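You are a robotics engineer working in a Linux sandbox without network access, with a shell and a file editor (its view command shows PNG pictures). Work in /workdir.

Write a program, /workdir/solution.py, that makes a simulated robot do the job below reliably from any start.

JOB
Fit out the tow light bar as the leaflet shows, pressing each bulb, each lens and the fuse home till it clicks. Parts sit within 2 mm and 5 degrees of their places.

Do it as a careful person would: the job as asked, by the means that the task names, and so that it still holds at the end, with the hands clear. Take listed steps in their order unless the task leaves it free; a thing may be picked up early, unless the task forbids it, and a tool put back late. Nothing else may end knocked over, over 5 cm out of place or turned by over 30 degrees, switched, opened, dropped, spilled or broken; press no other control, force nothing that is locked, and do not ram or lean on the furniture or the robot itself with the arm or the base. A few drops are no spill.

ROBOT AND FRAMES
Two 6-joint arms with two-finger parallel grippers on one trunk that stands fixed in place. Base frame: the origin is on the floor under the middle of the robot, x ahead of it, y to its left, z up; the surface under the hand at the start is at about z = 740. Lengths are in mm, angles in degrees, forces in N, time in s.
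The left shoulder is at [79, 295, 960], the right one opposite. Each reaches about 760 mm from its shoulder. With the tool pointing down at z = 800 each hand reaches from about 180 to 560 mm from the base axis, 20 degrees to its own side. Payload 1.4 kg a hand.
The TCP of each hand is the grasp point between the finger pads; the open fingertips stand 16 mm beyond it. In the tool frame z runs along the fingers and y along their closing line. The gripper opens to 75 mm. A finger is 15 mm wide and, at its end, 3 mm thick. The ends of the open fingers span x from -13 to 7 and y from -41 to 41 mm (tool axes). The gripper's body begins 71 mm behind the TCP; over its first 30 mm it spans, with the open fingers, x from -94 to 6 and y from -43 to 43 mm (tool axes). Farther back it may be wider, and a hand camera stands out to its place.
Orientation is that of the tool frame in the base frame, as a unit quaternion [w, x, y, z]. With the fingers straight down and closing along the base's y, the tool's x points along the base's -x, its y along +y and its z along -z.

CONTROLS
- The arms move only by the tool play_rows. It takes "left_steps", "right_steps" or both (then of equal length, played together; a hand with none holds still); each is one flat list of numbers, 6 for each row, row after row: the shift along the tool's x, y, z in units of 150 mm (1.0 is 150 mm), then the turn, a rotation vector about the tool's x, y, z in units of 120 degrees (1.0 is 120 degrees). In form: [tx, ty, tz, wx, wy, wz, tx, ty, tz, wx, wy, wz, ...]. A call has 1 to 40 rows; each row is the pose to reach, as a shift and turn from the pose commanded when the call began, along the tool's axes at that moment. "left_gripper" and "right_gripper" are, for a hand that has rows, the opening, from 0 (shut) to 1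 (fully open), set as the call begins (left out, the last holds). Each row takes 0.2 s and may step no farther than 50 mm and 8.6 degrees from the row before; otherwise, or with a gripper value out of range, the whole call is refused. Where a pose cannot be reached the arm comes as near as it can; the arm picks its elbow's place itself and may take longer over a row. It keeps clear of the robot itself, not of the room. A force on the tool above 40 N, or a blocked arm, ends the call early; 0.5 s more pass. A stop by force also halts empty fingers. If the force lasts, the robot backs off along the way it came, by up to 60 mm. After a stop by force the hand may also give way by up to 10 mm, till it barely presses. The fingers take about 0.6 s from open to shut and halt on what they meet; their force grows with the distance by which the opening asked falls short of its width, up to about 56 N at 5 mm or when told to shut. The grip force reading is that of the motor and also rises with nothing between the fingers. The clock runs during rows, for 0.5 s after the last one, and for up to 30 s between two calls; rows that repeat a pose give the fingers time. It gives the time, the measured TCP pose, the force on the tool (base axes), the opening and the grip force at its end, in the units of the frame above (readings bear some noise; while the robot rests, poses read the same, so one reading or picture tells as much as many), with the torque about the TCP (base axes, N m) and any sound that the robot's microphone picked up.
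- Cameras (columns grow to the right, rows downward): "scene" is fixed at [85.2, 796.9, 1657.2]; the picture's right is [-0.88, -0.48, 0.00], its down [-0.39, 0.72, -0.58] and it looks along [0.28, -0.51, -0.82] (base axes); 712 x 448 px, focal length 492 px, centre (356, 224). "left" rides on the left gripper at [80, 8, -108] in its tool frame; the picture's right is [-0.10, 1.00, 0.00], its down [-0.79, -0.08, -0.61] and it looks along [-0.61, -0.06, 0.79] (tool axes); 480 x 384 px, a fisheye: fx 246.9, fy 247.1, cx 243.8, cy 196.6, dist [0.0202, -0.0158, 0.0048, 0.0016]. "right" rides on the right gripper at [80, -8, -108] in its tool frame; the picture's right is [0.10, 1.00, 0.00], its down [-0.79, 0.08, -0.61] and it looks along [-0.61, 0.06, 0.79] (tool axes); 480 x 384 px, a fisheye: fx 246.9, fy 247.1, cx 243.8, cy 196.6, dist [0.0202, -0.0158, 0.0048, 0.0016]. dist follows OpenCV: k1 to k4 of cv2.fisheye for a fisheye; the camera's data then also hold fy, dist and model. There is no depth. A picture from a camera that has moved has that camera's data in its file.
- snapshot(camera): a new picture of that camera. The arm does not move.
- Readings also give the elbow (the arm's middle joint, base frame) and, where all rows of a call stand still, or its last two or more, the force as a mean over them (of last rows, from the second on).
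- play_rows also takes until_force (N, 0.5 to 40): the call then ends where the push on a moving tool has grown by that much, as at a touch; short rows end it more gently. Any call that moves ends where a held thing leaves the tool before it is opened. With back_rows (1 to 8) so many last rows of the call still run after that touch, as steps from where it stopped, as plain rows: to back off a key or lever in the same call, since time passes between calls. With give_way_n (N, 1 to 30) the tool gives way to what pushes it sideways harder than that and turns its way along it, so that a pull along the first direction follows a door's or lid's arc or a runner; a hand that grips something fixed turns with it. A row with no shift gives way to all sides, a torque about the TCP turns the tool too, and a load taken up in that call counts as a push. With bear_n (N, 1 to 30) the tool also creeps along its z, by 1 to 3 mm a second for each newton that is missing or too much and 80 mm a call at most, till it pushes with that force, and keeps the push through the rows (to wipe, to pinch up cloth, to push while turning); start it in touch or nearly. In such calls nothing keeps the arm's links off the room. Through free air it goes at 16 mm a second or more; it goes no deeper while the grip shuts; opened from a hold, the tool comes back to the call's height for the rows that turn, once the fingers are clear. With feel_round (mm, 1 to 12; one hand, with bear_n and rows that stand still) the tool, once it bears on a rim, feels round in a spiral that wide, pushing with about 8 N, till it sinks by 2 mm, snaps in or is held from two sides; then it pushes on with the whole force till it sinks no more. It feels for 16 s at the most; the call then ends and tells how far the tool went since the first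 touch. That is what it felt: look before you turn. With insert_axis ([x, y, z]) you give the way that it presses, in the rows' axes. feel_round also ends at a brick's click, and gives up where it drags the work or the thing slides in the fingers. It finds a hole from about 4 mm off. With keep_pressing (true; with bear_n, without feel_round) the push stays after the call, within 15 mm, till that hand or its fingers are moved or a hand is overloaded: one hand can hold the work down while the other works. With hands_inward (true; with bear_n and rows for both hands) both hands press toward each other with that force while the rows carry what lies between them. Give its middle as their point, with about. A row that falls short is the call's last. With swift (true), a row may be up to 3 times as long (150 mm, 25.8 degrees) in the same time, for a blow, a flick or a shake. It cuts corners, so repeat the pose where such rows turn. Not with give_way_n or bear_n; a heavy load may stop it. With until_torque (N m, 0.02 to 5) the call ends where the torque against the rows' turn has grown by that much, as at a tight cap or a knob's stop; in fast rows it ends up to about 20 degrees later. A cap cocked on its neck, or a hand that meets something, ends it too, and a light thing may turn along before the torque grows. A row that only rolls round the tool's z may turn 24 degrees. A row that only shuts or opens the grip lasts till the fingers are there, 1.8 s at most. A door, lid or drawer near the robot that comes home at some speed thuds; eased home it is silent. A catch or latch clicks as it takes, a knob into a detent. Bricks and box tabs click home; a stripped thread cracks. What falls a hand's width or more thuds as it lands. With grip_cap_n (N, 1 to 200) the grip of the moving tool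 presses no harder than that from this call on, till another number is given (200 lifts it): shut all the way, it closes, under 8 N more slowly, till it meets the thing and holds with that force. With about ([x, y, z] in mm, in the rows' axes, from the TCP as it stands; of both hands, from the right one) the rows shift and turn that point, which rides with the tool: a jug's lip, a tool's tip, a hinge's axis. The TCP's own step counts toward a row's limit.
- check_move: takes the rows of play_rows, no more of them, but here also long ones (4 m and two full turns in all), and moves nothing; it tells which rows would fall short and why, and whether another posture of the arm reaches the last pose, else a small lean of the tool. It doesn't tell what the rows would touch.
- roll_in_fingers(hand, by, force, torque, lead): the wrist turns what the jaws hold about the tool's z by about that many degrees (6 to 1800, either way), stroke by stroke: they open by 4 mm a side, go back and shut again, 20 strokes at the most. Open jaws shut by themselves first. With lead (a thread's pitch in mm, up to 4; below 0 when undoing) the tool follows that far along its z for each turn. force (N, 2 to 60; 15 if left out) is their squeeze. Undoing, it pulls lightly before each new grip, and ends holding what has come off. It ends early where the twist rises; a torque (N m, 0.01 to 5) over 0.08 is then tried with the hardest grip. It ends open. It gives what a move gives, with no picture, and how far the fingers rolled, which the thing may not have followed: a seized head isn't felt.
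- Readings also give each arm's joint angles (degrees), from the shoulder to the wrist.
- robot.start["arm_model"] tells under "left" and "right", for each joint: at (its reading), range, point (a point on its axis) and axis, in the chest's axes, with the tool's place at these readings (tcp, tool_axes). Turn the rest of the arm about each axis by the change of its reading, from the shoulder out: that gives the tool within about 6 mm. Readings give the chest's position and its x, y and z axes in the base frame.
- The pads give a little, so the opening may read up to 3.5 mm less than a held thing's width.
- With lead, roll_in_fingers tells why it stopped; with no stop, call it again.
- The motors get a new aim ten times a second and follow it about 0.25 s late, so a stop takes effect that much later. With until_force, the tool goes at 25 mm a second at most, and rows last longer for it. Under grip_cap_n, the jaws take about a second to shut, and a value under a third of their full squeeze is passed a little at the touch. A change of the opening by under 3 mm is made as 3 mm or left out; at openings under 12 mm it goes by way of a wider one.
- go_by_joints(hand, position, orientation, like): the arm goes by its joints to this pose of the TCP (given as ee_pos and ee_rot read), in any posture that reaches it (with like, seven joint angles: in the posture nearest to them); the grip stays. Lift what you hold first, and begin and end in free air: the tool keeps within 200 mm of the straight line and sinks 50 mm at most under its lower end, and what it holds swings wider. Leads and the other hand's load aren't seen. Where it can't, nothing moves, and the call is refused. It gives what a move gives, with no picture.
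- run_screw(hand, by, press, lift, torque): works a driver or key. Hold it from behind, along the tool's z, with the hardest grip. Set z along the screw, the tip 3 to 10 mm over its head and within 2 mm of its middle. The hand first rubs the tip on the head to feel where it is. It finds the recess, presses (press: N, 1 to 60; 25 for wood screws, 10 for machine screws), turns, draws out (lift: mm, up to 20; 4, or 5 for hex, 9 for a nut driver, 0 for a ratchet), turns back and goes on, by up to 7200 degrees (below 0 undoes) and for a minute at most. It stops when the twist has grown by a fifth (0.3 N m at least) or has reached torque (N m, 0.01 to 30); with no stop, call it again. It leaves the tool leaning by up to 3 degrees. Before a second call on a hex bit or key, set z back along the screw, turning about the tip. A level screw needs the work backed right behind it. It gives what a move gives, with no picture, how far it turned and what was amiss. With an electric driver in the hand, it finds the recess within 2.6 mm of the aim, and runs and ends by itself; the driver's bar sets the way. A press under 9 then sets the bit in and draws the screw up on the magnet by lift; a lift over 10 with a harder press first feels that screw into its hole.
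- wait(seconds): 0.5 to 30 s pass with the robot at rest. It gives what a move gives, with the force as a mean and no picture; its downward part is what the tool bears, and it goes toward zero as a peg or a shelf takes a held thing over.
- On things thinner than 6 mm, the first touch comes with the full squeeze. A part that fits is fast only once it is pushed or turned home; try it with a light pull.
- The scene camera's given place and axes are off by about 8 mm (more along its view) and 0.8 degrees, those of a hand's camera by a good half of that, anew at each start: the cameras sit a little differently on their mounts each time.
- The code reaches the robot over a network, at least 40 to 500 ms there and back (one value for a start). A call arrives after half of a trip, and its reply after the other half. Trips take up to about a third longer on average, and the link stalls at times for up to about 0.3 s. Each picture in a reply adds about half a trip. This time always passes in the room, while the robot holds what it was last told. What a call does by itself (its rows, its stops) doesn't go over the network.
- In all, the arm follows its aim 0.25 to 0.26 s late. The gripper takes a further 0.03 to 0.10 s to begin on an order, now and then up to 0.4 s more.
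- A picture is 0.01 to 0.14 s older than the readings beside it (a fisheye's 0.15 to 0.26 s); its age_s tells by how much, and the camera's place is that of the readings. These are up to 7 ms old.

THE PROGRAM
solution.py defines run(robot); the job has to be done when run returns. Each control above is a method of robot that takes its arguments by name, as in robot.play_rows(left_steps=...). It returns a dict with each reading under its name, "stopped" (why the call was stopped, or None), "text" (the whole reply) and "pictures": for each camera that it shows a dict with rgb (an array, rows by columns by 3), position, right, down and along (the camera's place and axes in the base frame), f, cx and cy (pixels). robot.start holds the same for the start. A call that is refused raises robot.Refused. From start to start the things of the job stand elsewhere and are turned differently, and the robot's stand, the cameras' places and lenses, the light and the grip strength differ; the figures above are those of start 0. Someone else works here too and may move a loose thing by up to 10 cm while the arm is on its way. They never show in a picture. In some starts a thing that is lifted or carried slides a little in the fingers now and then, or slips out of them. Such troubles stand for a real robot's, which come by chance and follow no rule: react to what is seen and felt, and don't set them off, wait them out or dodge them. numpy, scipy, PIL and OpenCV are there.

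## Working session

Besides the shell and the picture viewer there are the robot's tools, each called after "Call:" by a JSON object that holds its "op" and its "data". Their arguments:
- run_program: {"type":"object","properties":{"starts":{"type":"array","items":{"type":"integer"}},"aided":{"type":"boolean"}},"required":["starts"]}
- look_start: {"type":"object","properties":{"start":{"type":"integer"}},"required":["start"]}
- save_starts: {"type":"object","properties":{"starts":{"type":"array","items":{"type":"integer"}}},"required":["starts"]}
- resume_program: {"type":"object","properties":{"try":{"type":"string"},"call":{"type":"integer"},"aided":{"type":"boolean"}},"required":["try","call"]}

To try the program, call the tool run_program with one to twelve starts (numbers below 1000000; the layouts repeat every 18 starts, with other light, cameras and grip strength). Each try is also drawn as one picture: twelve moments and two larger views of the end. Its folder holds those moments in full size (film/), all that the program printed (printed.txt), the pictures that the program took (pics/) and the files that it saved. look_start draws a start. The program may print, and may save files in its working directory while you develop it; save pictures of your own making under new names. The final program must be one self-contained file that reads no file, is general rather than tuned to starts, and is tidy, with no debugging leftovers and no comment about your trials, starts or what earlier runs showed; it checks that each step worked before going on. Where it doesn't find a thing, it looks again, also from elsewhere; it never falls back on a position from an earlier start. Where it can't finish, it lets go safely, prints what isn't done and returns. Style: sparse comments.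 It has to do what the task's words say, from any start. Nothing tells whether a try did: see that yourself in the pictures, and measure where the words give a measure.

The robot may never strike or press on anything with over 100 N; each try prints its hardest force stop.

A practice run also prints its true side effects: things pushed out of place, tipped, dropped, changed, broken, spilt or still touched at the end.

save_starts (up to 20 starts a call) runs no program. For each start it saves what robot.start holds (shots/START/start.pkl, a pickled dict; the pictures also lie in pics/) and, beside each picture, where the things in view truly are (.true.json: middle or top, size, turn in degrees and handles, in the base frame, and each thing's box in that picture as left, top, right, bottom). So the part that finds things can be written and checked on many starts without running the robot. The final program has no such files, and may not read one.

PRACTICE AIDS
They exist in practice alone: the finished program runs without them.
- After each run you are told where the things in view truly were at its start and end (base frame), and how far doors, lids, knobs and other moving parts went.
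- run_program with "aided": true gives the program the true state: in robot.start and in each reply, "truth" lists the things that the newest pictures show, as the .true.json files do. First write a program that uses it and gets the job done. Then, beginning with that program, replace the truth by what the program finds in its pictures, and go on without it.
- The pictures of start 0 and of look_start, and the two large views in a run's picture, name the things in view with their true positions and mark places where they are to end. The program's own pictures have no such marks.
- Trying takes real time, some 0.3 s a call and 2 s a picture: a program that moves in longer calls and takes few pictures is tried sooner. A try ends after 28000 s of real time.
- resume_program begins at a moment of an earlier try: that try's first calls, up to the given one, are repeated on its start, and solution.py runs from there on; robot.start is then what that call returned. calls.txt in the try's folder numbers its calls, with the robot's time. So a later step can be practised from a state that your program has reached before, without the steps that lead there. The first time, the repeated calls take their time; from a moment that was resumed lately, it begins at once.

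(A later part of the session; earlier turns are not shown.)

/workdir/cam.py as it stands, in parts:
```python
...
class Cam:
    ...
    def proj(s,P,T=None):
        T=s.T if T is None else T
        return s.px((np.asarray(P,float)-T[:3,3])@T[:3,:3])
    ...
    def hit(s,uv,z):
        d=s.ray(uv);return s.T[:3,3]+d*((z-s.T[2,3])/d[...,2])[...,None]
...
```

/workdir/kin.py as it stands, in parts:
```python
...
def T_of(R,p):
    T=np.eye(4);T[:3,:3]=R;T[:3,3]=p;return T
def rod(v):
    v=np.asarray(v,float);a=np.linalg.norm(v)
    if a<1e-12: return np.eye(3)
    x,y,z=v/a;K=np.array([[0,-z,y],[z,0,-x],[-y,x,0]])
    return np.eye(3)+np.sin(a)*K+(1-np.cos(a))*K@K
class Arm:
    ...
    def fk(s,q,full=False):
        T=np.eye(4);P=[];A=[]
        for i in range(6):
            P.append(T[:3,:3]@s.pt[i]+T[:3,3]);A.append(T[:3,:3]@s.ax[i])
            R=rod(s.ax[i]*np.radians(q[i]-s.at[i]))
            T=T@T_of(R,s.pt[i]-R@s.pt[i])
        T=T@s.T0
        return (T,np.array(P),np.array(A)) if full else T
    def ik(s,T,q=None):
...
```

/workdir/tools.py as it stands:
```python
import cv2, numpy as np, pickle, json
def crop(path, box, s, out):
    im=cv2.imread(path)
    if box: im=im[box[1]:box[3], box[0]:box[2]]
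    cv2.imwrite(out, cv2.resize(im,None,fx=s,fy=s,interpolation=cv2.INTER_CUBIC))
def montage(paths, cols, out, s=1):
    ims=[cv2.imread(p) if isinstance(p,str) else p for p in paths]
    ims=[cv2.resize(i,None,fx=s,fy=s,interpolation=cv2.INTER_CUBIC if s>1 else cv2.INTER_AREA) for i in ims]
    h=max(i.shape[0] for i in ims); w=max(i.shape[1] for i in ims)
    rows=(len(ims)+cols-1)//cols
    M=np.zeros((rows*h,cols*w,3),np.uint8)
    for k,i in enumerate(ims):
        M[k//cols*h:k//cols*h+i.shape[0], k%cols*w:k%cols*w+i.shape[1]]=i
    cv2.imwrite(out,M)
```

```bash
cd /workdir; head -30 runs/006_start3/printed.txt; python3 -c "
from tools import *
L=pickle.load(open('runs/006_start3/log.pkl','rb'))
S=[l for l in L if l[0]=='snap']
print(S[0][2].keys(), S[0][2]['taken'], S[0][2]['text'], S[0][2]['pictures']['left'].keys())
montage([l[2]['pictures'][l[1]]['rgb'][...,::-1] for l in S[:12]],4,'v/b.png',1)
"
```

```text
right 13 [ 250. -480. 1000.] err [-2.1  2.2 -2.5] [-0.05 -0.43  1.08 -0.35 -0.01  0.01] [-0.2, 0.7, -0.8] None
left 8 [447.7 242.2 871.6] err [ 0.1  0.2 -0.7] [-0.08  0.21 -0.13 -0.01  0.03  0.01] [1.1, 0.8, -1.0] None
left 7 [405.8 183.8 895.5] err [0.5 0.1 0.7] [-0.1  -0.01 -0.09 -0.03 -0.15  0.06] [-2.2, 1.1, -0.8] None
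left 4 [364.  195.1 952.5] err [1.2 0.3 0.1] [-0.16  0.28 -0.28  0.04 -0.   -0.02] [0.2, -0.3, -0.2] None
left 9 [374.  -70.6 978.3] err [-0.1 -2.2  0.2] [ 0.17  0.03  0.14 -0.48 -0.13  0.14] [0.4, 2.1, -0.8] None
left 2 [393.  -97.4 946.9] err [-0.1  0.1  0.3] [ 0.15 -0.39  0.66 -0.46  0.33  0.16] [-0.3, 0.7, 0.9] None
left 8 [379.5 130.2 970.8] err [ 3.3  0.9 -0.7] [-0.28  0.54 -0.41 -0.15  0.11 -0.23] [0.6, 0.3, -1.2] None
left 7 [354.4 127.9 907.1] err [ 0.5 -0.4 -0.1] [-0.02  0.03 -0.01 -0.14 -0.01 -0.11] [1.7, -0.6, 0.1] None
left 4 [446.4 182.6 894.3] err [-0.7 -2.  -0.8] [ 0.42 -0.11  0.44 -0.51  0.33  0.51] [-1.5, 0.4, 0.3] None
left 8 [551.9  44.6 894.3] err [-1.8  0.7  3. ] [-0.12 -0.91  1.08 -0.35 -0.32  0.28] [-0.4, 0.8, 0.5] None
left 6 [373.2  41.3 884.8] err [-1.  -2.4  1.1] [ 0.38  0.27 -0.66  0.69 -0.1  -0.09] [0.1, -0.6, -0.8] None
left 10 [376.3 255.8 963.7] err [0.  2.7 1.4] [-0.37 -0.03 -0.3   0.28  0.16 -0.24] [0.3, -0.8, 0.8] None
left 8 [417.7  81.4 852.5] err [-2.7 -2.2  2. ] [ 0.36 -0.32  0.13  0.25 -0.21  0.28] [0.2, 0.7, -0.1] None
left 12 [502.1  59.4 881.4] err [-1.4  0.4  2.6] [ 0.07 -0.57  0.26  0.22  0.07 -0.09] [-0.8, 0.0, 0.3] None
left 7 [413.4 173.9 854. ] err [ 0.4 -1.3 -0.7] [ 0.23  0.19 -0.24  0.04  0.07  0.02] [0.1, -0.4, 0.4] None
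left 5 [347.3 246.6 931. ] err [ 0.2  1.4 -0.6] [-0.21  0.22 -0.14  0.11 -0.1  -0.28] [0.5, -0.3, 0.3] None
left 11 [337.8 -32.8 951.2] err [-2.   1.2  0.8] [ 0.16 -0.86  1.08 -0.64  0.18  0.3 ] [-0.4, 1.2, 0.1] None
left 7 [365.5  83.7 871.6] err [-0.3  2.4  3. ] [-0.17 -0.88  0.43  0.12  0.24 -0.35] [-0.7, 0.2, -0.4] None
left 5 [340.6 -37.1 878.8] err [-1.2 -0.7  1.8] [ 0.12 -0.55  0.42 -0.26 -0.05  0.02] [-1.1, 0.6, 0.0] None
left 13 [549.5 186.8 950.7] err [-0.7  1.5  0.3] [-0.16 -0.22  0.22 -0.15  0.07 -0.41] [-0.5, 0.6, -1.0] None
left 14 [357.2  29.7 864. ] err [-0.6 -0.8  1.8] [ 0.1  -0.36  0.14 -0.19  0.16  0.57] [-0.4, 0.6, -0.2] None
left 5 [396.3 -64.8 961.1] err [0.3 1.4 3.4] [-0.03 -0.09 -0.65  0.6   0.22 -0.09] [-1.9, 2.1, -0.3] None
left 5 [379.8  49.3 919.5] err [-0.2 -2.  -1.8] [ 0.43  0.56 -0.44  0.27  0.52  0.44] [-0.4, -0.1, -0.2] None
left 6 [480. 120. 850.] err [-1.   1.3 -0.7] [-0.1  -0.23  0.55 -0.4  -0.09 -0.3 ] [-0.7, -0.4, -0.1] None
left 1 [481. 120. 850.] err [-0.5  0.3  0.5] [-0.04 -0.33  0.46 -0.42 -0.07 -0.25] [0.3, 0.4, 0.8] None
left 1 [482. 120. 850.] err [-1.5  0.3  0.5] [ 0.01 -0.51  0.76 -0.54 -0.05 -0.2 ] [-0.2, -0.3, -0.1] None
left 1 [483. 120. 850.] err [-0.5 -0.4  0.9] [ 0.06 -0.4   0.56 -0.45 -0.03 -0.16] [0.1, -0.1, 0.8] None
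left 1 [484. 120. 850.] err [-1.2  0.6  0.1] [ 0.01 -0.49  0.77 -0.57 -0.1  -0.11] [0.0, -0.3, 0.1] None
left 1 [483. 120. 850.] err [-0.2  0.6  0.1] [-0.04 -0.3   0.47 -0.46 -0.13 -0.16] [-0.4, 1.3, -0.9] None
left 1 [482. 120. 850.] err [ 0.2 -0.1  0.1] [ 0.01 -0.22  0.27 -0.35 -0.05 -0.2 ] [1.2, -1.1, -0.5] None
dict_keys(['stopped', 'text', 'taken', 'truth', 'pictures'])  taken dict_keys(['position', 'right', 'down', 'along', 'f', 'cx', 'cy', 'fy', 'dist', 'model', 'age_s', 'rgb'])
```

View /workdir/v/b.png

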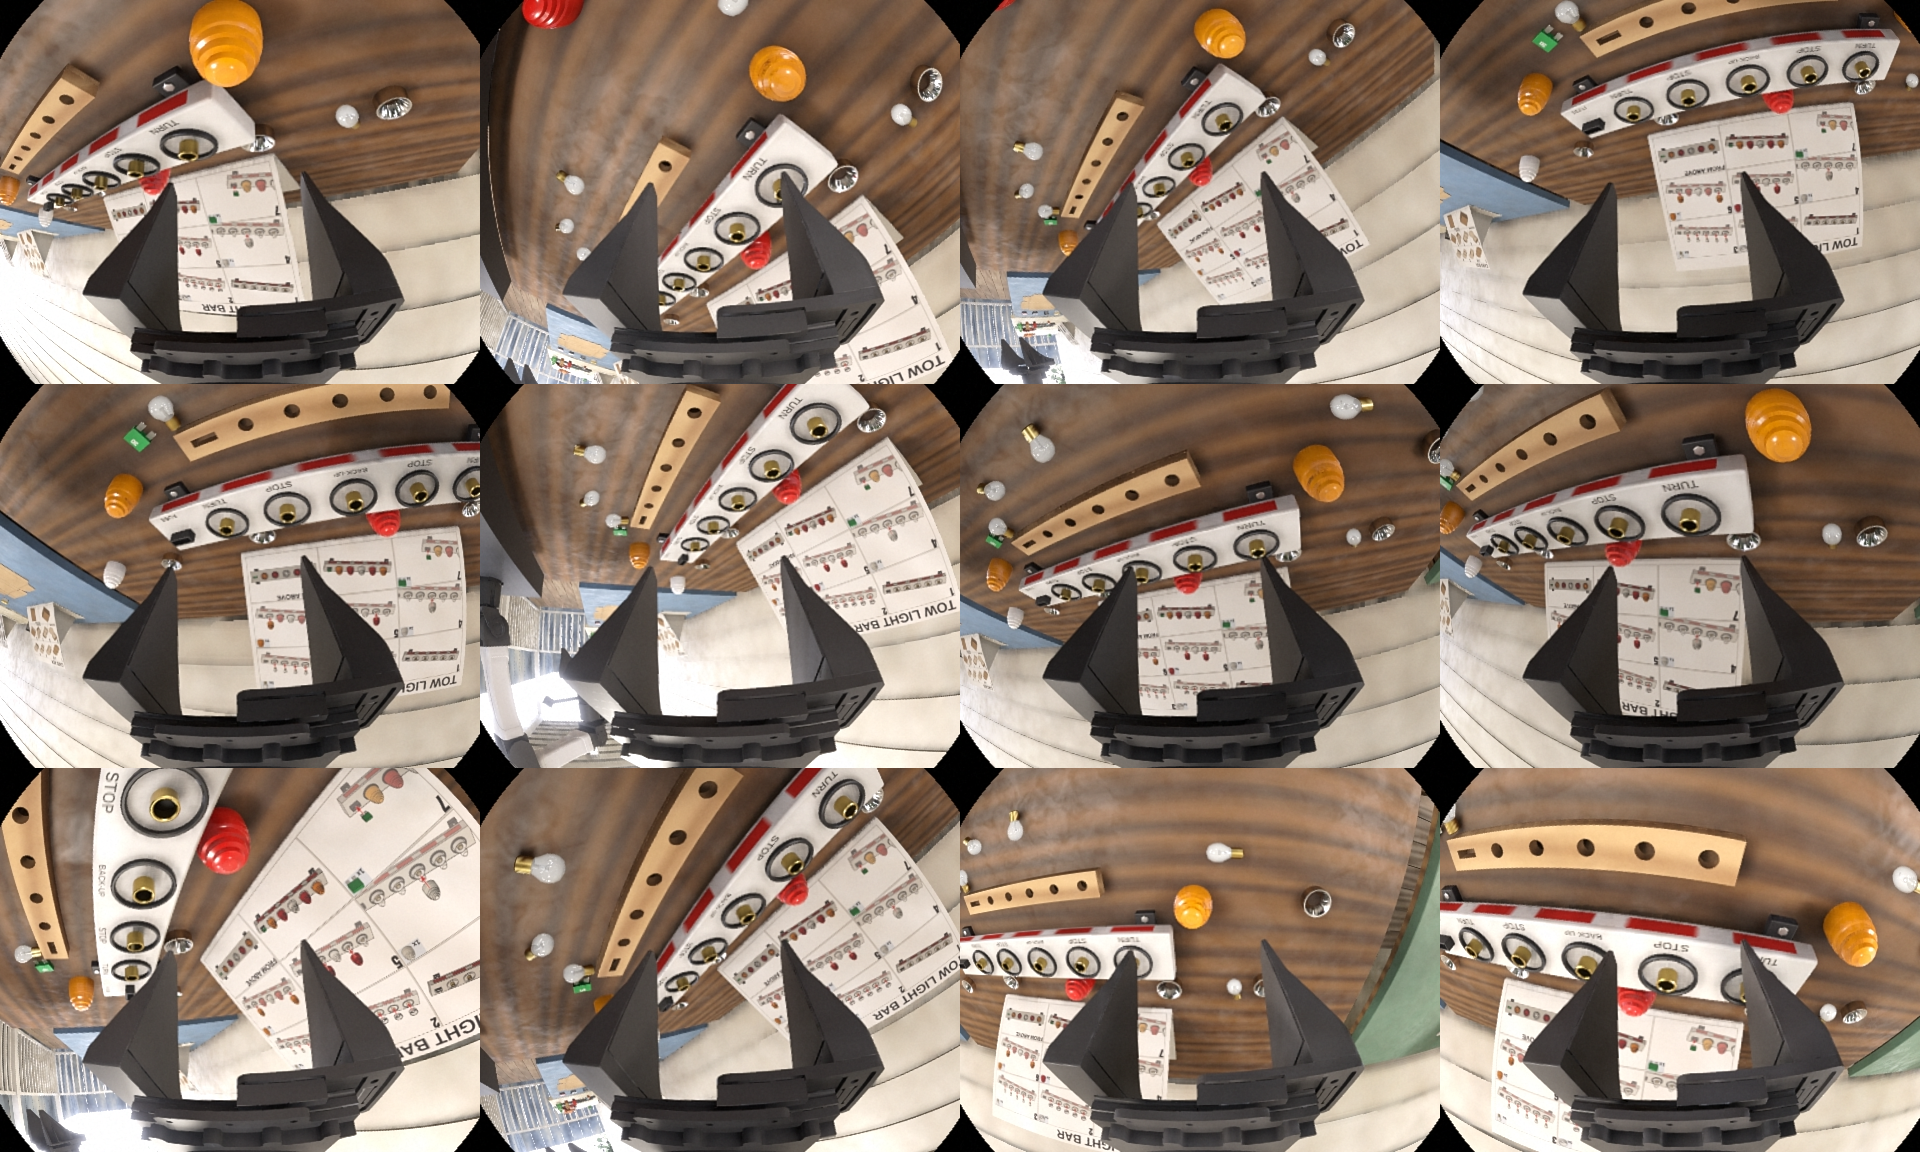

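```bash
cd /workdir; cat > an1.py <<'EOF'
from tools import *
from cam import *
from scipy.optimize import least_squares
import sys
def se3(x): return T_of(rod(x[3:6]),x[:3])
def truepose(l):
    c=Cam(l[2]['pictures'][l[1]])
    P=[];U=[]
    for t in l[2]['truth']:
        if 'box' in t:
            b=t['box']
            if b[0]<-50 or b[2]>530: continue
            P.append(t['centre']);U.append([(b[0]+b[2])/2,(b[1]+b[3])/2])
    P=np.array(P);U=np.array(U)
    if len(P)<5: return None
    r=least_squares(lambda x:(c.proj(P,c.T@se3(x))-U).ravel(),np.zeros(6),loss='soft_l1',x_scale=[1,1,1,.005,.005,.005])
    return c,c.T@se3(r.x),len(P),np.sqrt(np.mean(r.fun**2))
if __name__=='__main__':
  for run in ('006_start3','006_start6'):
    L=pickle.load(open(f'runs/{run}/log.pkl','rb'))
    arm={h:Arm(L[0][1]['arm_model'][h]) for h in ('left','right')}
    for l in L:
        if l[0]!='snap' or l[1]=='scene': continue
        o=truepose(l)
        if o is None: continue
        c,T,n,e=o;h=l[1];q=np.array(l[3][h+'_joint angles'])[J]
        F=arm[h].fk(q);Tt=T@np.linalg.inv(c.T)@F
        q2,_=arm[h].ik(Tt,q)
        print(h[0],n,round(e,1),'q',np.round(q).astype(int),'dp',np.round(Tt[:3,3]-F[:3,3],0),'dr',np.round(Rot.from_matrix(F[:3,:3].T@Tt[:3,:3]).as_rotvec(degrees=True),1),'dq',np.round(q2-q,1))
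EOF
python3 an1.py | awk 'NR%2==0'
python3 -c "
from tools import *
L=pickle.load(open('runs/006_start3/log.pkl','rb'))
S=[l[2]['pictures'][l[1]]['rgb'][...,::-1] for l in L if l[0]=='snap']
montage([S[8][0:140,80:270],S[0][0:140,130:320],S[9][20:160,0:190],S[7][60:200,150:340],S[4][10:150,100:290],S[11][30:170,290:480]],3,'v/b.png',3.4)
"
```

```text
(no output)
```

View /workdir/v/b.png

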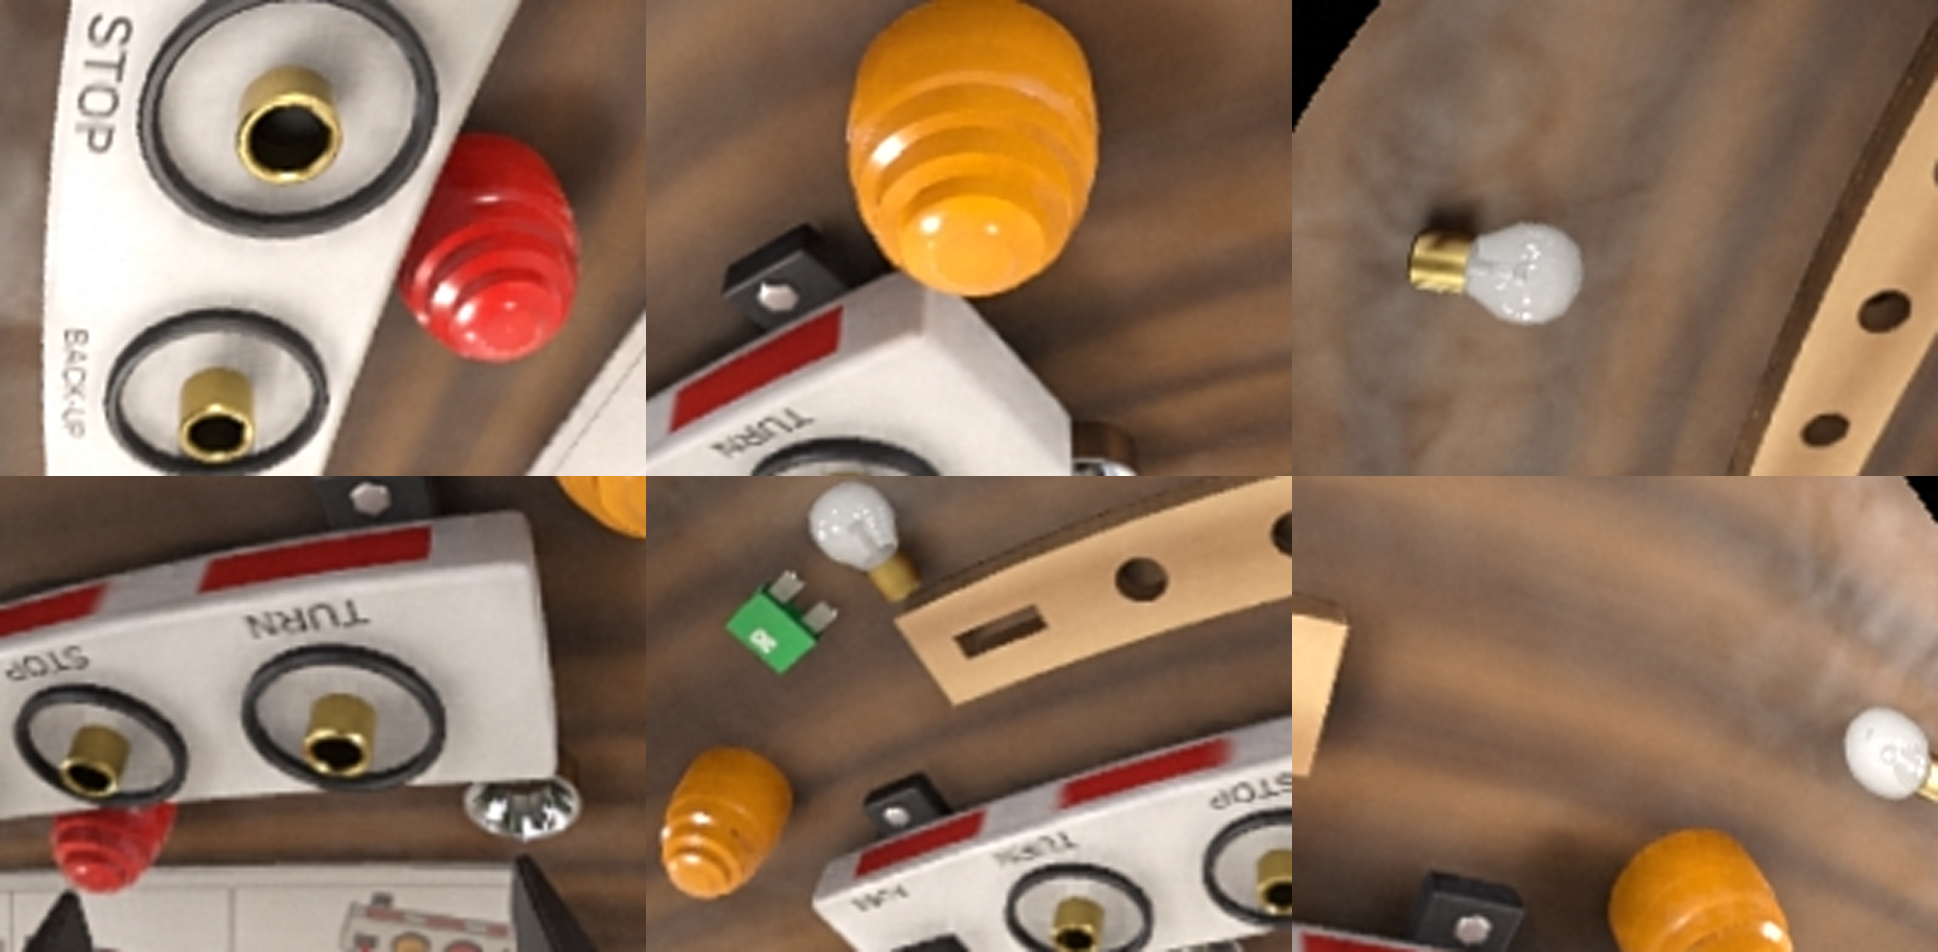

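```bash
cd /workdir; python3 -c "
import pickle
L=pickle.load(open('runs/006_start3/log.pkl','rb'))
S=[l for l in L if l[0]=='snap']
print(S[3][2]['truth'][:3], len(S[3][2]['truth']))
"; ls runs/006_start3/pics | head
```

```text
[{'name': 'reflector cup', 'centre': [422.0, 424.0, 748.0], 'size': [43.0, 43.0, 17.0], 'yaw': -14.0, 'tilt': 0, 'foot_top_z': [740.0, 757.0]}, {'name': 'reflector cup', 'centre': [583.0, 368.0, 748.0], 'size': [43.0, 43.0, 17.0], 'yaw': -35.0, 'tilt': 0, 'foot_top_z': [740.0, 757.0]}, {'name': 'reflector cup', 'centre': [581.0, -160.0, 748.0], 'size': [43.0, 43.0, 17.0], 'yaw': 175.0, 'tilt': 0, 'foot_top_z': [740.0, 757.0]}] 16
000_left.json
000_left.png
000_right.json
000_right.png
000_scene.json
000_scene.png
004_left.json
004_left.png
006_left.json
006_left.png
```

```bash
cd /workdir; cat > an2.py <<'EOF'
from tools import *
from cam import *
from scipy.optimize import least_squares
def se3(x): return T_of(rod(x[3:6]),x[:3])
def holes(rgb):
    f=cv2.GaussianBlur(rgb.astype(np.float32),(0,0),.7)
    R,G,B=f[...,0],f[...,1],f[...,2]
    dark=(f.max(2)<55).astype(np.uint8)
    n,lab,st,ce=cv2.connectedComponentsWithStats(dark)
    brass=(G-B>28)&(G>.76*R)&(R>80)
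    out=[]
    for i in range(1,n):
        if not 8<st[i,4]<900: continue
        m=(lab==i).astype(np.uint8)
        ring=(cv2.dilate(m,np.ones((7,7),np.uint8))>0)&~(cv2.dilate(m,np.ones((3,3),np.uint8))>0)
        if brass[ring].mean()>.3: out.append(ce[i])
    return np.array(out).reshape(-1,2)
if __name__=='__main__':
    L=pickle.load(open('runs/006_start3/log.pkl','rb'))
    S=[l for l in L if l[0]=='snap']
    for l in S:
        c=Cam(l[2]['pictures'][l[1]]);h=holes(c.rgb)
        print(l[1],np.round(c.hit(h,805)[:,:2]).astype(int).tolist())
EOF
python3 an2.py | head -50
```

```text
left [[502, 146], [504, 54]]
left [[380, 109], [501, 59], [503, -33]]
left [[489, 145], [489, 60], [488, -28]]
left [[365, -19], [362, -61], [359, -103], [488, 133], [487, 55], [486, -24], [485, -104], [484, -186]]
left [[373, 18], [372, -22], [371, -64], [367, -106], [495, 134], [495, 56], [495, -24], [495, -105], [495, -189]]
left [[372, 107], [497, 144], [497, 57], [497, -32], [497, -124]]
left [[355, 97], [357, 57], [357, 12], [357, -31], [356, -75], [356, -124], [487, 142], [489, 60], [492, -26]]
left [[379, 112], [380, 68], [375, -25], [506, 146], [508, 56], [510, -40]]
left [[505, 71], [409, 66], [406, 27], [502, -16], [501, -106], [495, -202]]
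left [[359, 95], [480, 144], [356, 60], [479, 69], [358, 24], [479, -9], [478, -88]]
left [[379, 90], [518, -50], [514, 44]]
left [[373, 3], [374, -37], [373, 42], [516, -211], [510, -114], [506, -22], [501, 63]]
left [[407, 73], [506, 69], [505, -24], [504, -127]]
left [[378, 112], [498, 151], [380, -25], [503, 64]]
left [[357, 63], [357, 19], [357, -26], [357, -73], [491, 143], [495, 57]]
left [[482, 63], [365, 38], [481, -16], [480, -95], [361, -83], [262, -103], [479, -176]]
left [[370, 109], [370, 69], [494, 148], [498, 64]]
left [[355, 72], [473, 134], [355, 35], [474, 61], [474, -15], [353, -80], [476, -91], [476, -170]]
left []
left [[371, 95], [371, 56], [371, 17], [490, 68], [494, -16]]
left [[378, 27], [376, -15], [374, -58], [372, -102], [378, -100], [498, 57], [498, -25], [499, -109], [499, -198]]
left [[374, 98], [374, 59], [374, 17], [500, 145], [510, 151], [502, 62], [504, -27], [507, -122]]
left [[384, 112], [383, 75], [500, 152], [382, -9], [502, 69], [503, -20], [504, -115]]
left [[384, 111], [383, 74], [499, 150], [382, -10], [500, 67], [501, -22], [502, -118]]
scene [[506, 94]]
right [[406, 22], [411, 55], [508, 75], [506, 164]]
right [[359, -101], [490, -166], [493, -88], [359, 18], [495, -6], [358, 60], [498, 79]]
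right [[397, -71], [506, -183], [396, -32], [507, -102], [508, -15]]
right [[503, -100], [502, -182]]
right [[357, 50], [500, -172], [501, -91], [501, -7]]
right [[509, -89], [508, -7], [508, 79], [508, 169]]
right [[376, -92], [376, -52], [494, -163], [496, -85], [498, -5], [499, 79]]
right [[361, -134], [361, -95], [360, -55], [503, -179], [361, -15], [503, -95]]
right [[369, -108], [491, -170], [493, -91], [496, -10], [367, 60], [498, 75]]
right [[371, -152], [371, -107], [374, -66], [372, 18], [371, 63], [497, -170], [499, -90], [502, -7], [504, 79]]
right [[375, -98], [377, -144], [503, 80], [502, -6], [498, -167]]
right [[397, -118], [511, -186], [511, -102], [509, -16]]
right [[362, -143], [365, -99], [366, -60], [488, -168], [365, 25], [365, 67], [491, -90], [494, -10], [500, 161]]
right [[504, -177], [505, -95], [373, 37], [505, -11], [506, 77]]
right [[503, 3], [503, 87], [503, 175]]
right [[504, -173], [504, -93], [504, -11], [505, 73], [505, 161]]
right [[509, -181], [509, -97], [389, 45]]
right [[364, -103], [487, -167], [490, -90], [496, 74]]
right [[401, -128], [513, -95], [398, 34], [509, 78]]
right [[359, -173], [358, -134], [358, -95], [359, -56], [499, -182], [501, -98]]
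right [[388, -203], [385, -160], [383, -119], [512, -101]]
right [[366, -85], [367, -48], [369, -9], [491, -82], [494, -3], [500, 168]]
right [[503, -180], [503, -100], [504, -17], [504, 70]]
right [[503, -180], [503, -101], [505, -17], [505, 71]]
scene [[366, 64], [504, -78], [504, -163]]
```

```bash
cd /workdir; cat > an3.py <<'EOF'
from an2 import *
import sys
from scipy.sparse import lil_matrix
G0=dict(p=85.,R=28.,r=2.3,zr=50.,zs=66.,rh=7.6,ro=9.5,zt=48.)
def model(g):
    P=[];Tn=[];rho=[];kind=[]
    a=np.linspace(0,2*np.pi,36,endpoint=False);e=np.c_[np.cos(a),np.sin(a),0*a];t=np.c_[-np.sin(a),np.cos(a),0*a]
    for i in range(5):
        c=np.array([0,(i-2)*g['p'],0])
        for s in (1,-1):
            P.append(c+g['R']*e+[0,0,g['zr']]);Tn.append(t*s);rho+=[g['r']]*36;kind+=[0]*36
        P.append((c+g['rh']*e+[0,0,g['zs']])[::2]);Tn.append(t[::2]);rho+=[0]*18;kind+=[1]*18
    return np.vstack(P),np.vstack(Tn),np.array(rho),np.array(kind)
def place(c,T,P,Tn,rho):
    v=P-T[:3,3];n=np.cross(v,Tn);n/=np.linalg.norm(n,axis=1)[:,None]
    Q=P+n*rho[:,None];u=c.proj(Q,T);d=c.proj(Q+Tn*.5,T)-u;d/=np.linalg.norm(d,axis=1)[:,None]
    N=np.c_[-d[:,1],d[:,0]];N*=np.sign(np.sum(N*(c.proj(Q+n*.5,T)-u),1))[:,None]
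    return u,N
def search(im,u,N,w):
    s=np.arange(-w-1,w+1.01,.5);xy=(u[:,None]+N[:,None]*s[None,:,None]).astype(np.float32)
    pr=cv2.remap(im,xy[...,0],xy[...,1],cv2.INTER_LINEAR,borderValue=np.nan)
    g=np.nan_to_num(pr[:,2:]-pr[:,:-2]);s=s[1:-1]
    k=np.argmax((g*(1-.3*np.abs(s)/w))[:,1:-1],1)+1;i=np.arange(len(u))
    a,b,cc=g[i,k-1],g[i,k],g[i,k+1];off=np.clip((a-cc)/(2*(a-2*b+cc)-1e-6),-1,1)*.5
    return s[k]+off,b
def measure(c,T,g,w):
    P,Tn,rho,kind=model(g);u,N=place(c,T,P,Tn,rho)
    d,st=search(c.gray,u,N,w)
    ok=(st>14)&(u[:,0]>3)&(u[:,0]<476)&(u[:,1]>3)&(u[:,1]<380)&(np.linalg.norm(P-T[:3,3],axis=1)<420)
    ok&=c.fm[np.clip(u[:,1],0,383).astype(int),np.clip(u[:,0],0,479).astype(int)]==0
    return ok,u+N*d[:,None],N
def load(run,bar):
    L=pickle.load(open(f'runs/{run}/log.pkl','rb'));arm={h:Arm(L[0][1]['arm_model'][h]) for h in ('left','right')}
    V=[];B=T_of(np.eye(3),bar)
    S=[l for l in L if l[0]=='snap' and l[1]!='scene']
    fm={h:cv2.dilate((np.percentile([l[2]['pictures'][h]['rgb'].max(2) for l in S if l[1]==h],70,axis=0)<75).astype(np.uint8),np.ones((7,7))) for h in arm}
    for l in S:
        h=l[1];c=Cam(l[2]['pictures'][h]);c.h=h;c.q=np.array(l[3][h+'_joint angles'])[J];c.arm=arm[h];c.fm=fm[h]
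        c.gray=cv2.GaussianBlur(c.rgb.astype(np.float32)@np.float32([.4,.5,.1]),(0,0),.6)
        T=np.linalg.inv(B)@c.T;c.Tr=T
        H=holes(c.rgb)
        if len(H)<2: continue
        X=c.hit(H,805)-bar;i=np.round(X[:,1]/85);k=(np.abs(X[:,0])<45)&(np.abs(i)<=2)
        if k.sum()<2: continue
        W=np.c_[0*i,i*85,0*i+66][k]
        r=least_squares(lambda x:np.r_[(c.proj(W,T@se3(x))-H[k]).ravel(),x/[5,5,5,.05,.05,.05]],np.zeros(6),loss='soft_l1')
        T=T@se3(r.x)
        for w in (5,4,3,2,2):
            ok,m,N=measure(c,T,G0,w);P,Tn,rho,_=model(G0)
            f=lambda x:np.r_[np.sum((place(c,T@se3(x),P[ok],Tn[ok],rho[ok])[0]-m[ok])*N[ok],1),x/[5,5,5,.05,.05,.05]]
            r=least_squares(f,np.zeros(6),loss='cauchy',f_scale=w/4,x_scale=[1,1,1,.005,.005,.005]);T=T@se3(r.x)
        c.Tb=T
        if (np.abs(r.fun)<.8).sum()>90: V.append(c)
    return V,L
def ba(V,g):
    keys=['R','r','zr','zs','rh']
    for w in (3,2,1.5):
        M=[measure(c,c.Tb,g,w) for c in V]
        def f(x):
            gg=dict(g);gg.update({k:g[k]+x[i] for i,k in enumerate(keys)});P,Tn,rho,_=model(gg);x=x[len(keys):].reshape(-1,6)
            return np.concatenate([np.sum((place(c,c.Tb@se3(x[i]),P[ok],Tn[ok],rho[ok])[0]-m[ok])*N[ok],1) for i,(c,(ok,m,N)) in enumerate(zip(V,M))]+[[ (gg['zr']-50)*100]])
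        sp=lil_matrix((sum(m[0].sum() for m in M)+1,len(keys)+6*len(V)));sp[:,:len(keys)]=1;a=0
        for i,m in enumerate(M): sp[a:a+m[0].sum(),len(keys)+6*i:len(keys)+6*i+6]=1;a+=m[0].sum()
        r=least_squares(f,np.zeros(sp.shape[1]),jac_sparsity=sp,loss='cauchy',f_scale=.4,x_scale='jac',max_nfev=25)
        g=dict(g);g.update({k:g[k]+r.x[i] for i,k in enumerate(keys)})
        for i,c in enumerate(V): c.Tb=c.Tb@se3(r.x[len(keys):].reshape(-1,6)[i])
        print({k:round(v,2) for k,v in g.items()},np.median(np.abs(r.fun)))
    return g
def draw(c,g):
    im=cv2.resize(c.rgb[...,::-1],None,fx=2,fy=2,interpolation=cv2.INTER_CUBIC)
    for p in place(c,c.Tb,*model(g)[:3])[0]: cv2.circle(im,(int(p[0]*2+1),int(p[1]*2+1)),1,(0,255,0),-1)
    return im
if __name__=='__main__':
    V,L=load('006_start3',np.array([500,-10,740.]));print(len(V))
    g=ba(V,G0);G0.update(g)
    V,L=load('006_start3',np.array([500,-10,740.]));print(len(V))
    g=ba(V,G0)
    pickle.dump((V,g),open('V3.pkl','wb'))
    montage([draw(c,g)[:500] for c in V[3:12:2]+V[30:31]],2,'v/b.png')
EOF
time python3 an3.py
```

```text
46
{'p': 85.0, 'R': np.float64(28.02), 'r': np.float64(2.76), 'zr': np.float64(50.06), 'zs': np.float64(62.07), 'rh': np.float64(6.68), 'ro': 9.5, 'zt': 48.0} 0.2565365553710428
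{'p': 85.0, 'R': np.float64(28.03), 'r': np.float64(2.76), 'zr': np.float64(50.06), 'zs': np.float64(62.06), 'rh': np.float64(6.92), 'ro': 9.5, 'zt': 48.0} 0.2552135100843159
{'p': 85.0, 'R': np.float64(28.03), 'r': np.float64(2.76), 'zr': np.float64(50.07), 'zs': np.float64(62.05), 'rh': np.float64(6.92), 'ro': 9.5, 'zt': 48.0} 0.2517735897506816
46
{'p': 85.0, 'R': np.float64(28.09), 'r': np.float64(2.76), 'zr': np.float64(50.06), 'zs': np.float64(62.0), 'rh': np.float64(6.95), 'ro': 9.5, 'zt': 48.0} 0.24170905890049818
{'p': 85.0, 'R': np.float64(28.1), 'r': np.float64(2.76), 'zr': np.float64(50.03), 'zs': np.float64(61.96), 'rh': np.float64(6.94), 'ro': 9.5, 'zt': 48.0} 0.23720095528746088
{'p': 85.0, 'R': np.float64(28.1), 'r': np.float64(2.76), 'zr': np.float64(50.0), 'zs': np.float64(61.93), 'rh': np.float64(6.94), 'ro': 9.5, 'zt': 48.0} 0.23367446163594774
real	0m29.260s
user	0m43.415s
sys	0m0.321s
```

View /workdir/v/b.png

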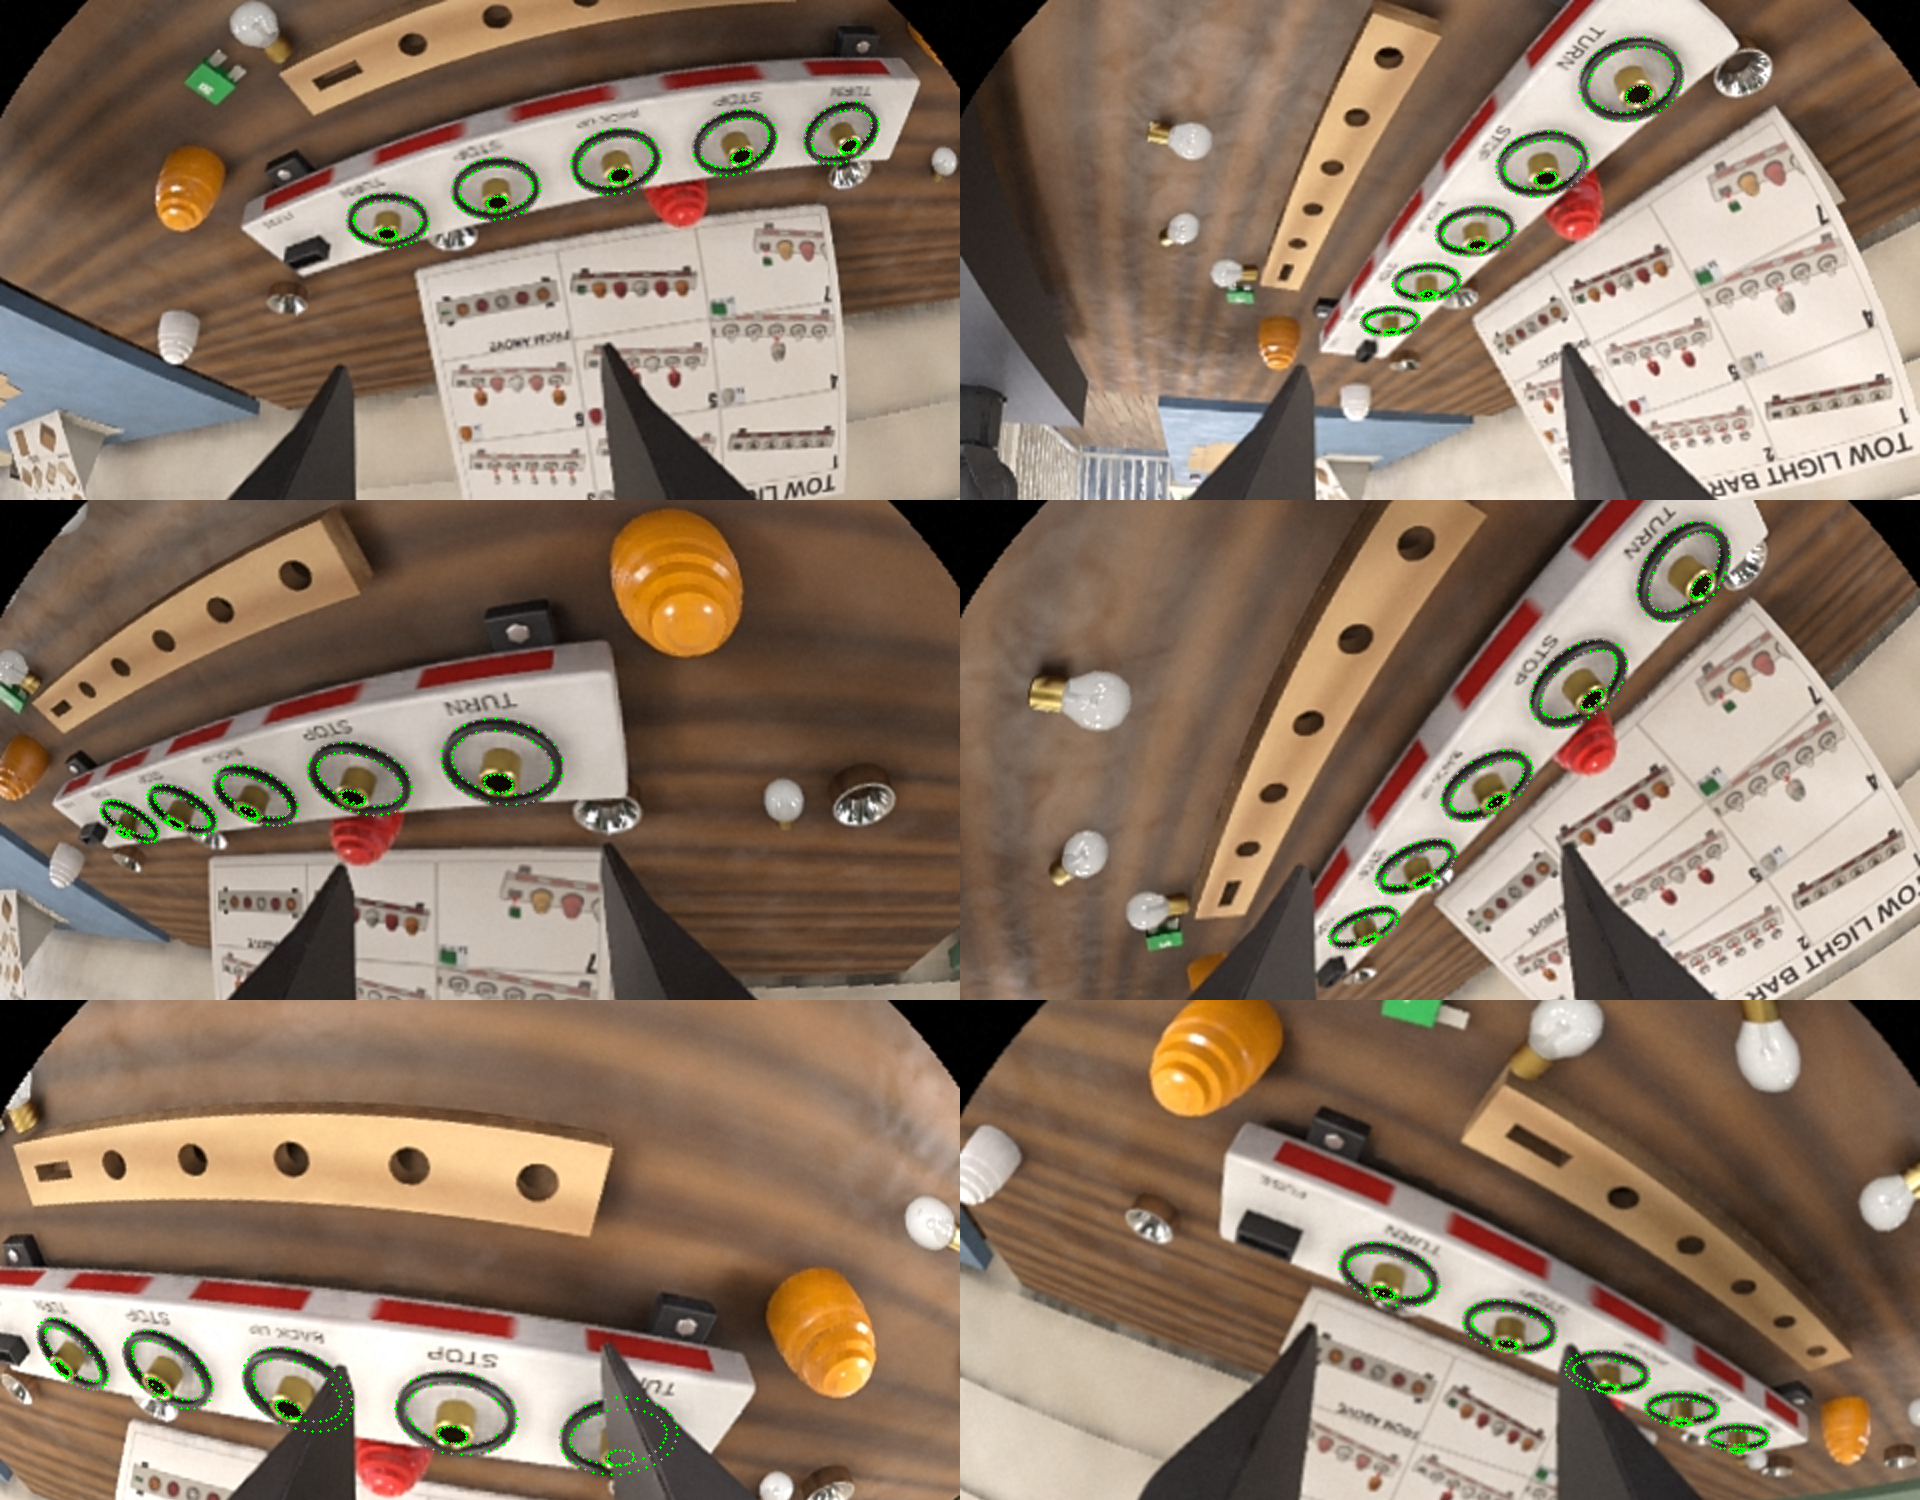

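```bash
cd /workdir; cat > an4.py <<'EOF'
from an3 import *
np.set_printoptions(linewidth=200,suppress=True,precision=2)
def grav(arm,q):
    T,P,A=arm.fk(q,True)
    com=[(P[1]+P[2])/2,(P[2]+P[3])/2,P[4],T[:3,3]-T[:3,2]*110-T[:3,0]*40];ms=[1.2,1.0,.4,.8];first=[1,2,3,5]
    tau=np.zeros(6)
    for c,m,f in zip(com,ms,first):
        for j in range(f+1): tau[j]+=A[j]@np.cross(c-P[j],[0,0,-9.81*m])/1000
    return tau
def fit(V,bar,use,verbose=True):
    for c in V:
        c.tau=grav(c.arm,c.q);c.M=np.linalg.inv(c.arm.fk(c.q))@T_of(np.eye(3),bar)@c.Tr
    def pred(x,c):
        a=x[5:].reshape(2,-1)[int(c.h=='right')]
        q=c.q+a[:6]+a[6:12]*c.tau*use[0]+a[18:24]*(c.q-c.arm.at)/100*use[1]
        T=c.arm.fk(q)@se3(np.r_[a[12:15],np.radians(a[15:18])])@c.M
        T=np.linalg.inv(T_of(rod([0,0,np.radians(x[3])]),bar+x[:3]))@T
        return T
    def f(x):
        o=[]
        for c in V:
            T=pred(x,c);Tb=c.Tb.copy();Tb[:3,3]=(Tb[:3,3]-[0,0,50])*(1+x[4]/100)+[0,0,50]
            o.append(np.r_[T[:3,3]-Tb[:3,3],4*Rot.from_matrix(T[:3,:3]@Tb[:3,:3].T).as_rotvec(degrees=True)])
        a=x[5:].reshape(2,-1)
        return np.r_[np.concatenate(o),(a/np.r_[[5]*6,[5]*6,[8]*3,[3]*3,[10]*6]).ravel()]
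    r=least_squares(f,np.zeros(5+48),loss='soft_l1',f_scale=2,max_nfev=20)
    e=r.fun[:6*len(V)].reshape(-1,6)/[1,1,1,4,4,4]
    print('use',use,'bar',bar+r.x[:3],r.x[3:5],'mad',np.median(np.abs(e),0)*1.48,'rms',np.sqrt((e**2).mean(0)))
    print(r.x[5:].reshape(2,4,6))
    return r.x,e
if __name__=='__main__':
    V,g=pickle.load(open('V3.pkl','rb'));bar=np.array([500,-10,740.])
    for use in ((0,0),(1,0),(1,1)): x,e=fit(V,bar,use)
    for c,ee in zip(V,e): print(c.h[0],c.q.round(),ee)
EOF
time python3 an4.py
```

```text
use (0, 0) bar [504.94 -24.26 731.5 ] [-1.25  0.27] mad [1.06 0.75 0.86 0.12 0.23 0.14] rms [1.34 0.78 1.09 0.15 0.26 0.13]
[[[ 2.54  0.34  0.16 -0.77  4.02  1.08]
  [-0.    0.   -0.   -0.   -0.    0.  ]
  [ 1.31  3.68  3.51 -0.18  0.01 -0.78]
  [-0.    0.    0.   -0.   -0.   -0.  ]]

 [[-0.63  0.46  0.55  1.26  2.03  1.36]
  [-0.   -0.    0.   -0.   -0.    0.  ]
  [ 0.94  2.76 -5.36 -0.09 -0.27  0.19]
  [ 0.    0.    0.    0.    0.    0.  ]]]
use (1, 0) bar [504.54 -23.9  732.07] [-1.23  0.22] mad [0.93 0.72 0.88 0.11 0.2  0.14] rms [1.28 0.81 1.09 0.15 0.24 0.13]
[[[ 2.56 -0.34 -0.82 -0.68  4.01  1.09]
  [ 0.    0.05  0.26 -0.14  0.63 -1.25]
  [ 1.05  3.8   3.83 -0.18  0.04 -0.8 ]
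  [ 0.    0.   -0.   -0.    0.   -0.  ]]

 [[-0.58  0.27  1.19  1.24  2.    1.38]
  [ 0.    0.02 -0.15  0.17 -0.13 -0.71]
  [ 0.92  2.82 -5.4  -0.05 -0.27  0.19]
  [ 0.    0.    0.    0.    0.    0.  ]]]
use (1, 1) bar [507.85 -24.48 729.34] [-1.21  1.24] mad [0.77 0.56 1.   0.11 0.15 0.14] rms [0.73 0.83 0.94 0.13 0.21 0.13]
[[[ 2.43 -3.02 -0.49 -0.14  4.05  0.97]
  [-0.    0.48  0.01  0.86  0.54 -0.32]
  [ 2.44  4.26  4.6  -0.09  0.08 -0.8 ]
  [ 0.47 -2.73  2.49  2.49  0.   -0.04]]

 [[-0.81 -2.18  3.09  1.88  2.03  1.17]
  [-0.    0.42 -0.71  2.66  1.98 -0.47]
  [ 2.37  2.72 -4.54 -0.18 -0.22  0.13]
  [ 0.44 -2.48  2.36  4.2   1.52 -0.01]]]
l [  4.  12. 122.  12.  75. -16.] [ 0.48 -0.53  0.96  0.    0.24  0.03]
l [ 20.  29.  87.  62.  84. -32.] [-0.64 -1.06  0.34  0.14  0.02 -0.05]
l [ 22.  -6. 119.  38.  89. -27.] [ 0.24  1.63 -2.05 -0.22 -0.08 -0.31]
l [ 53.  32.  65.  56. 107.  33.] [-0.32  0.37 -0.19 -0.05 -0.01  0.02]
l [49. 45. 50. 62. 94. 30.] [ 0.36  1.13  0.07 -0.13 -0.07  0.03]
l [ 21.   0. 110.  38.  67. -32.] [-1.05 -0.31  1.25  0.04  0.14  0.06]
l [ 30.   6. 115.  36.  92.  13.] [-0.28 -0.15  0.69 -0.04  0.07  0.  ]
l [ 11.  19. 105.  31.  76.   3.] [ 0.31 -0.69  0.58 -0.02  0.07  0.15]
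l [ 27.  46.  62.  42.  80. -34.] [ 0.64 -1.53 -0.06  0.15 -0.01 -0.04]
l [ 47.  16. 113.  20. 105. -12.] [ 0.39  0.9   0.91 -0.16  0.16  0.12]
l [ 4. 21. 84. 76. 85.  9.] [ 1.59  0.35  0.85 -0.11  0.45 -0.12]
l [27. 34. 89. 46. 87. 39.] [ 0.14  0.08 -0.88 -0.06 -0.05  0.04]
l [ 22.  45.  66.  51.  60. -43.] [ 0.65  0.83 -0.27 -0.02 -0.1   0.09]
l [ 20.  33.  90.  53.  88. -11.] [-0.3   0.19 -1.12  0.01 -0.33  0.15]
l [ 14.  -8. 124.  39.  96.   3.] [ 1.57  1.33  1.32 -0.07  0.5   0.17]
l [ 57.  26.  80.  55. 101. -27.] [-1.04  0.12 -1.93  0.03 -0.32 -0.14]
l [ 28.  22. 104.  41.  68. -22.] [-0.79  0.11  0.57 -0.06  0.06  0.01]
l [ 57.  40.  74.  56. 108.  -1.] [ 0.59  0.05  0.04  0.02  0.04 -0.07]
l [ 39.  32.  88.  50.  76. -22.] [ 0.07  0.13  0.11 -0.09  0.08 -0.12]
l [41. 46. 45. 70. 74.  9.] [-1.44  0.38 -0.46 -0.12 -0.18 -0.19]
l [ 28.  19. 100.  37.  61. -14.] [-0.19  1.08  0.01 -0.06 -0.24 -0.26]
l [23. 32. 94. 28. 90. -0.] [-0.18  0.15 -0.77  0.04 -0.26  0.32]
l [23. 32. 94. 29. 90. -0.] [-0.71 -1.14 -0.63  0.08 -0.16  0.06]
r [ 38.  53.  58.  31.  81. -22.] [-1.42  0.94  0.15  0.21 -0.3   0.21]
r [ 49.  15. 110.  27. 112.   5.] [ 0.91 -0.23  2.35  0.25  0.44  0.12]
r [ 16.  37.  85.  41.  62. -25.] [-0.34  0.32 -0.56 -0.17 -0.06 -0.09]
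r [ 15.  34.  78.  59. 116.  40.] [ 1.06 -0.07 -0.48 -0.08 -0.1   0.01]
r [30. 29. 78. 65. 88.  6.] [ 0.05  1.37  0.77 -0.23  0.2   0.03]
r [ 34.  34.  81.  31.  78. -11.] [-0.54  0.91 -0.69  0.12 -0.06  0.15]
r [44. 42. 60. 70. 88.  2.] [-0.82 -0.73 -0.11  0.03 -0.    0.08]
r [ 25.  -1. 131.  16.  98.  -2.] [-0.15 -0.99  1.1  -0.01  0.33  0.04]
r [ 44.  22.  96.  48. 110.   3.] [-0.65 -0.14 -0.58  0.06 -0.2   0.01]
r [35. 21. 94. 48. 86.  9.] [ 0.23 -1.21 -0.51  0.15 -0.06 -0.01]
r [32. 31. 77. 61. 75. 27.] [ 1.42 -0.7   0.77  0.09  0.29 -0.12]
r [  3.  28.  91.  39.  55. -25.] [ 0.78  0.35  0.66 -0.21  0.35  0.08]
r [ 42.  30.  84.  60. 111.  26.] [ 0.51 -0.18  0.05  0.08 -0.05  0.06]
r [ 29.  12. 115.  16. 105.   6.] [-0.27  0.46  0.6   0.    0.04 -0.18]
r [ 53.  18.  81.  52.  94. -33.] [-1.01 -2.84 -0.91  0.15  0.01  0.16]
r [30. 41. 64. 54. 96. 17.] [-0.53 -0.24 -0.17 -0.04 -0.09 -0.09]
r [ 22.  21.  88.  55.  95. -30.] [ 0.03 -0.12  0.95 -0.36  0.08 -0.24]
r [ 48.  28.  94.  46. 104.  -3.] [ 1.01 -0.1   0.12  0.14  0.1  -0.03]
r [ 24.  24.  95.  26.  80. -33.] [-0.08  0.2  -0.89  0.01 -0.27  0.14]
r [ 18.   5. 125.  29. 104.  18.] [ 0.58 -0.45  2.12 -0.15  0.44 -0.15]
r [45. 38. 73. 57. 76.  9.] [ 0.12 -1.14 -1.5   0.33 -0.07  0.2 ]
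r [23. 32. 94. 29. 90. -0.] [-0.36  0.14 -1.39 -0.05 -0.25 -0.07]
r [23. 33. 94. 29. 90.  0.] [-0.33  0.08 -0.93 -0.06 -0.24 -0.19]
real	0m21.079s
user	0m24.273s
sys	0m0.084s
```

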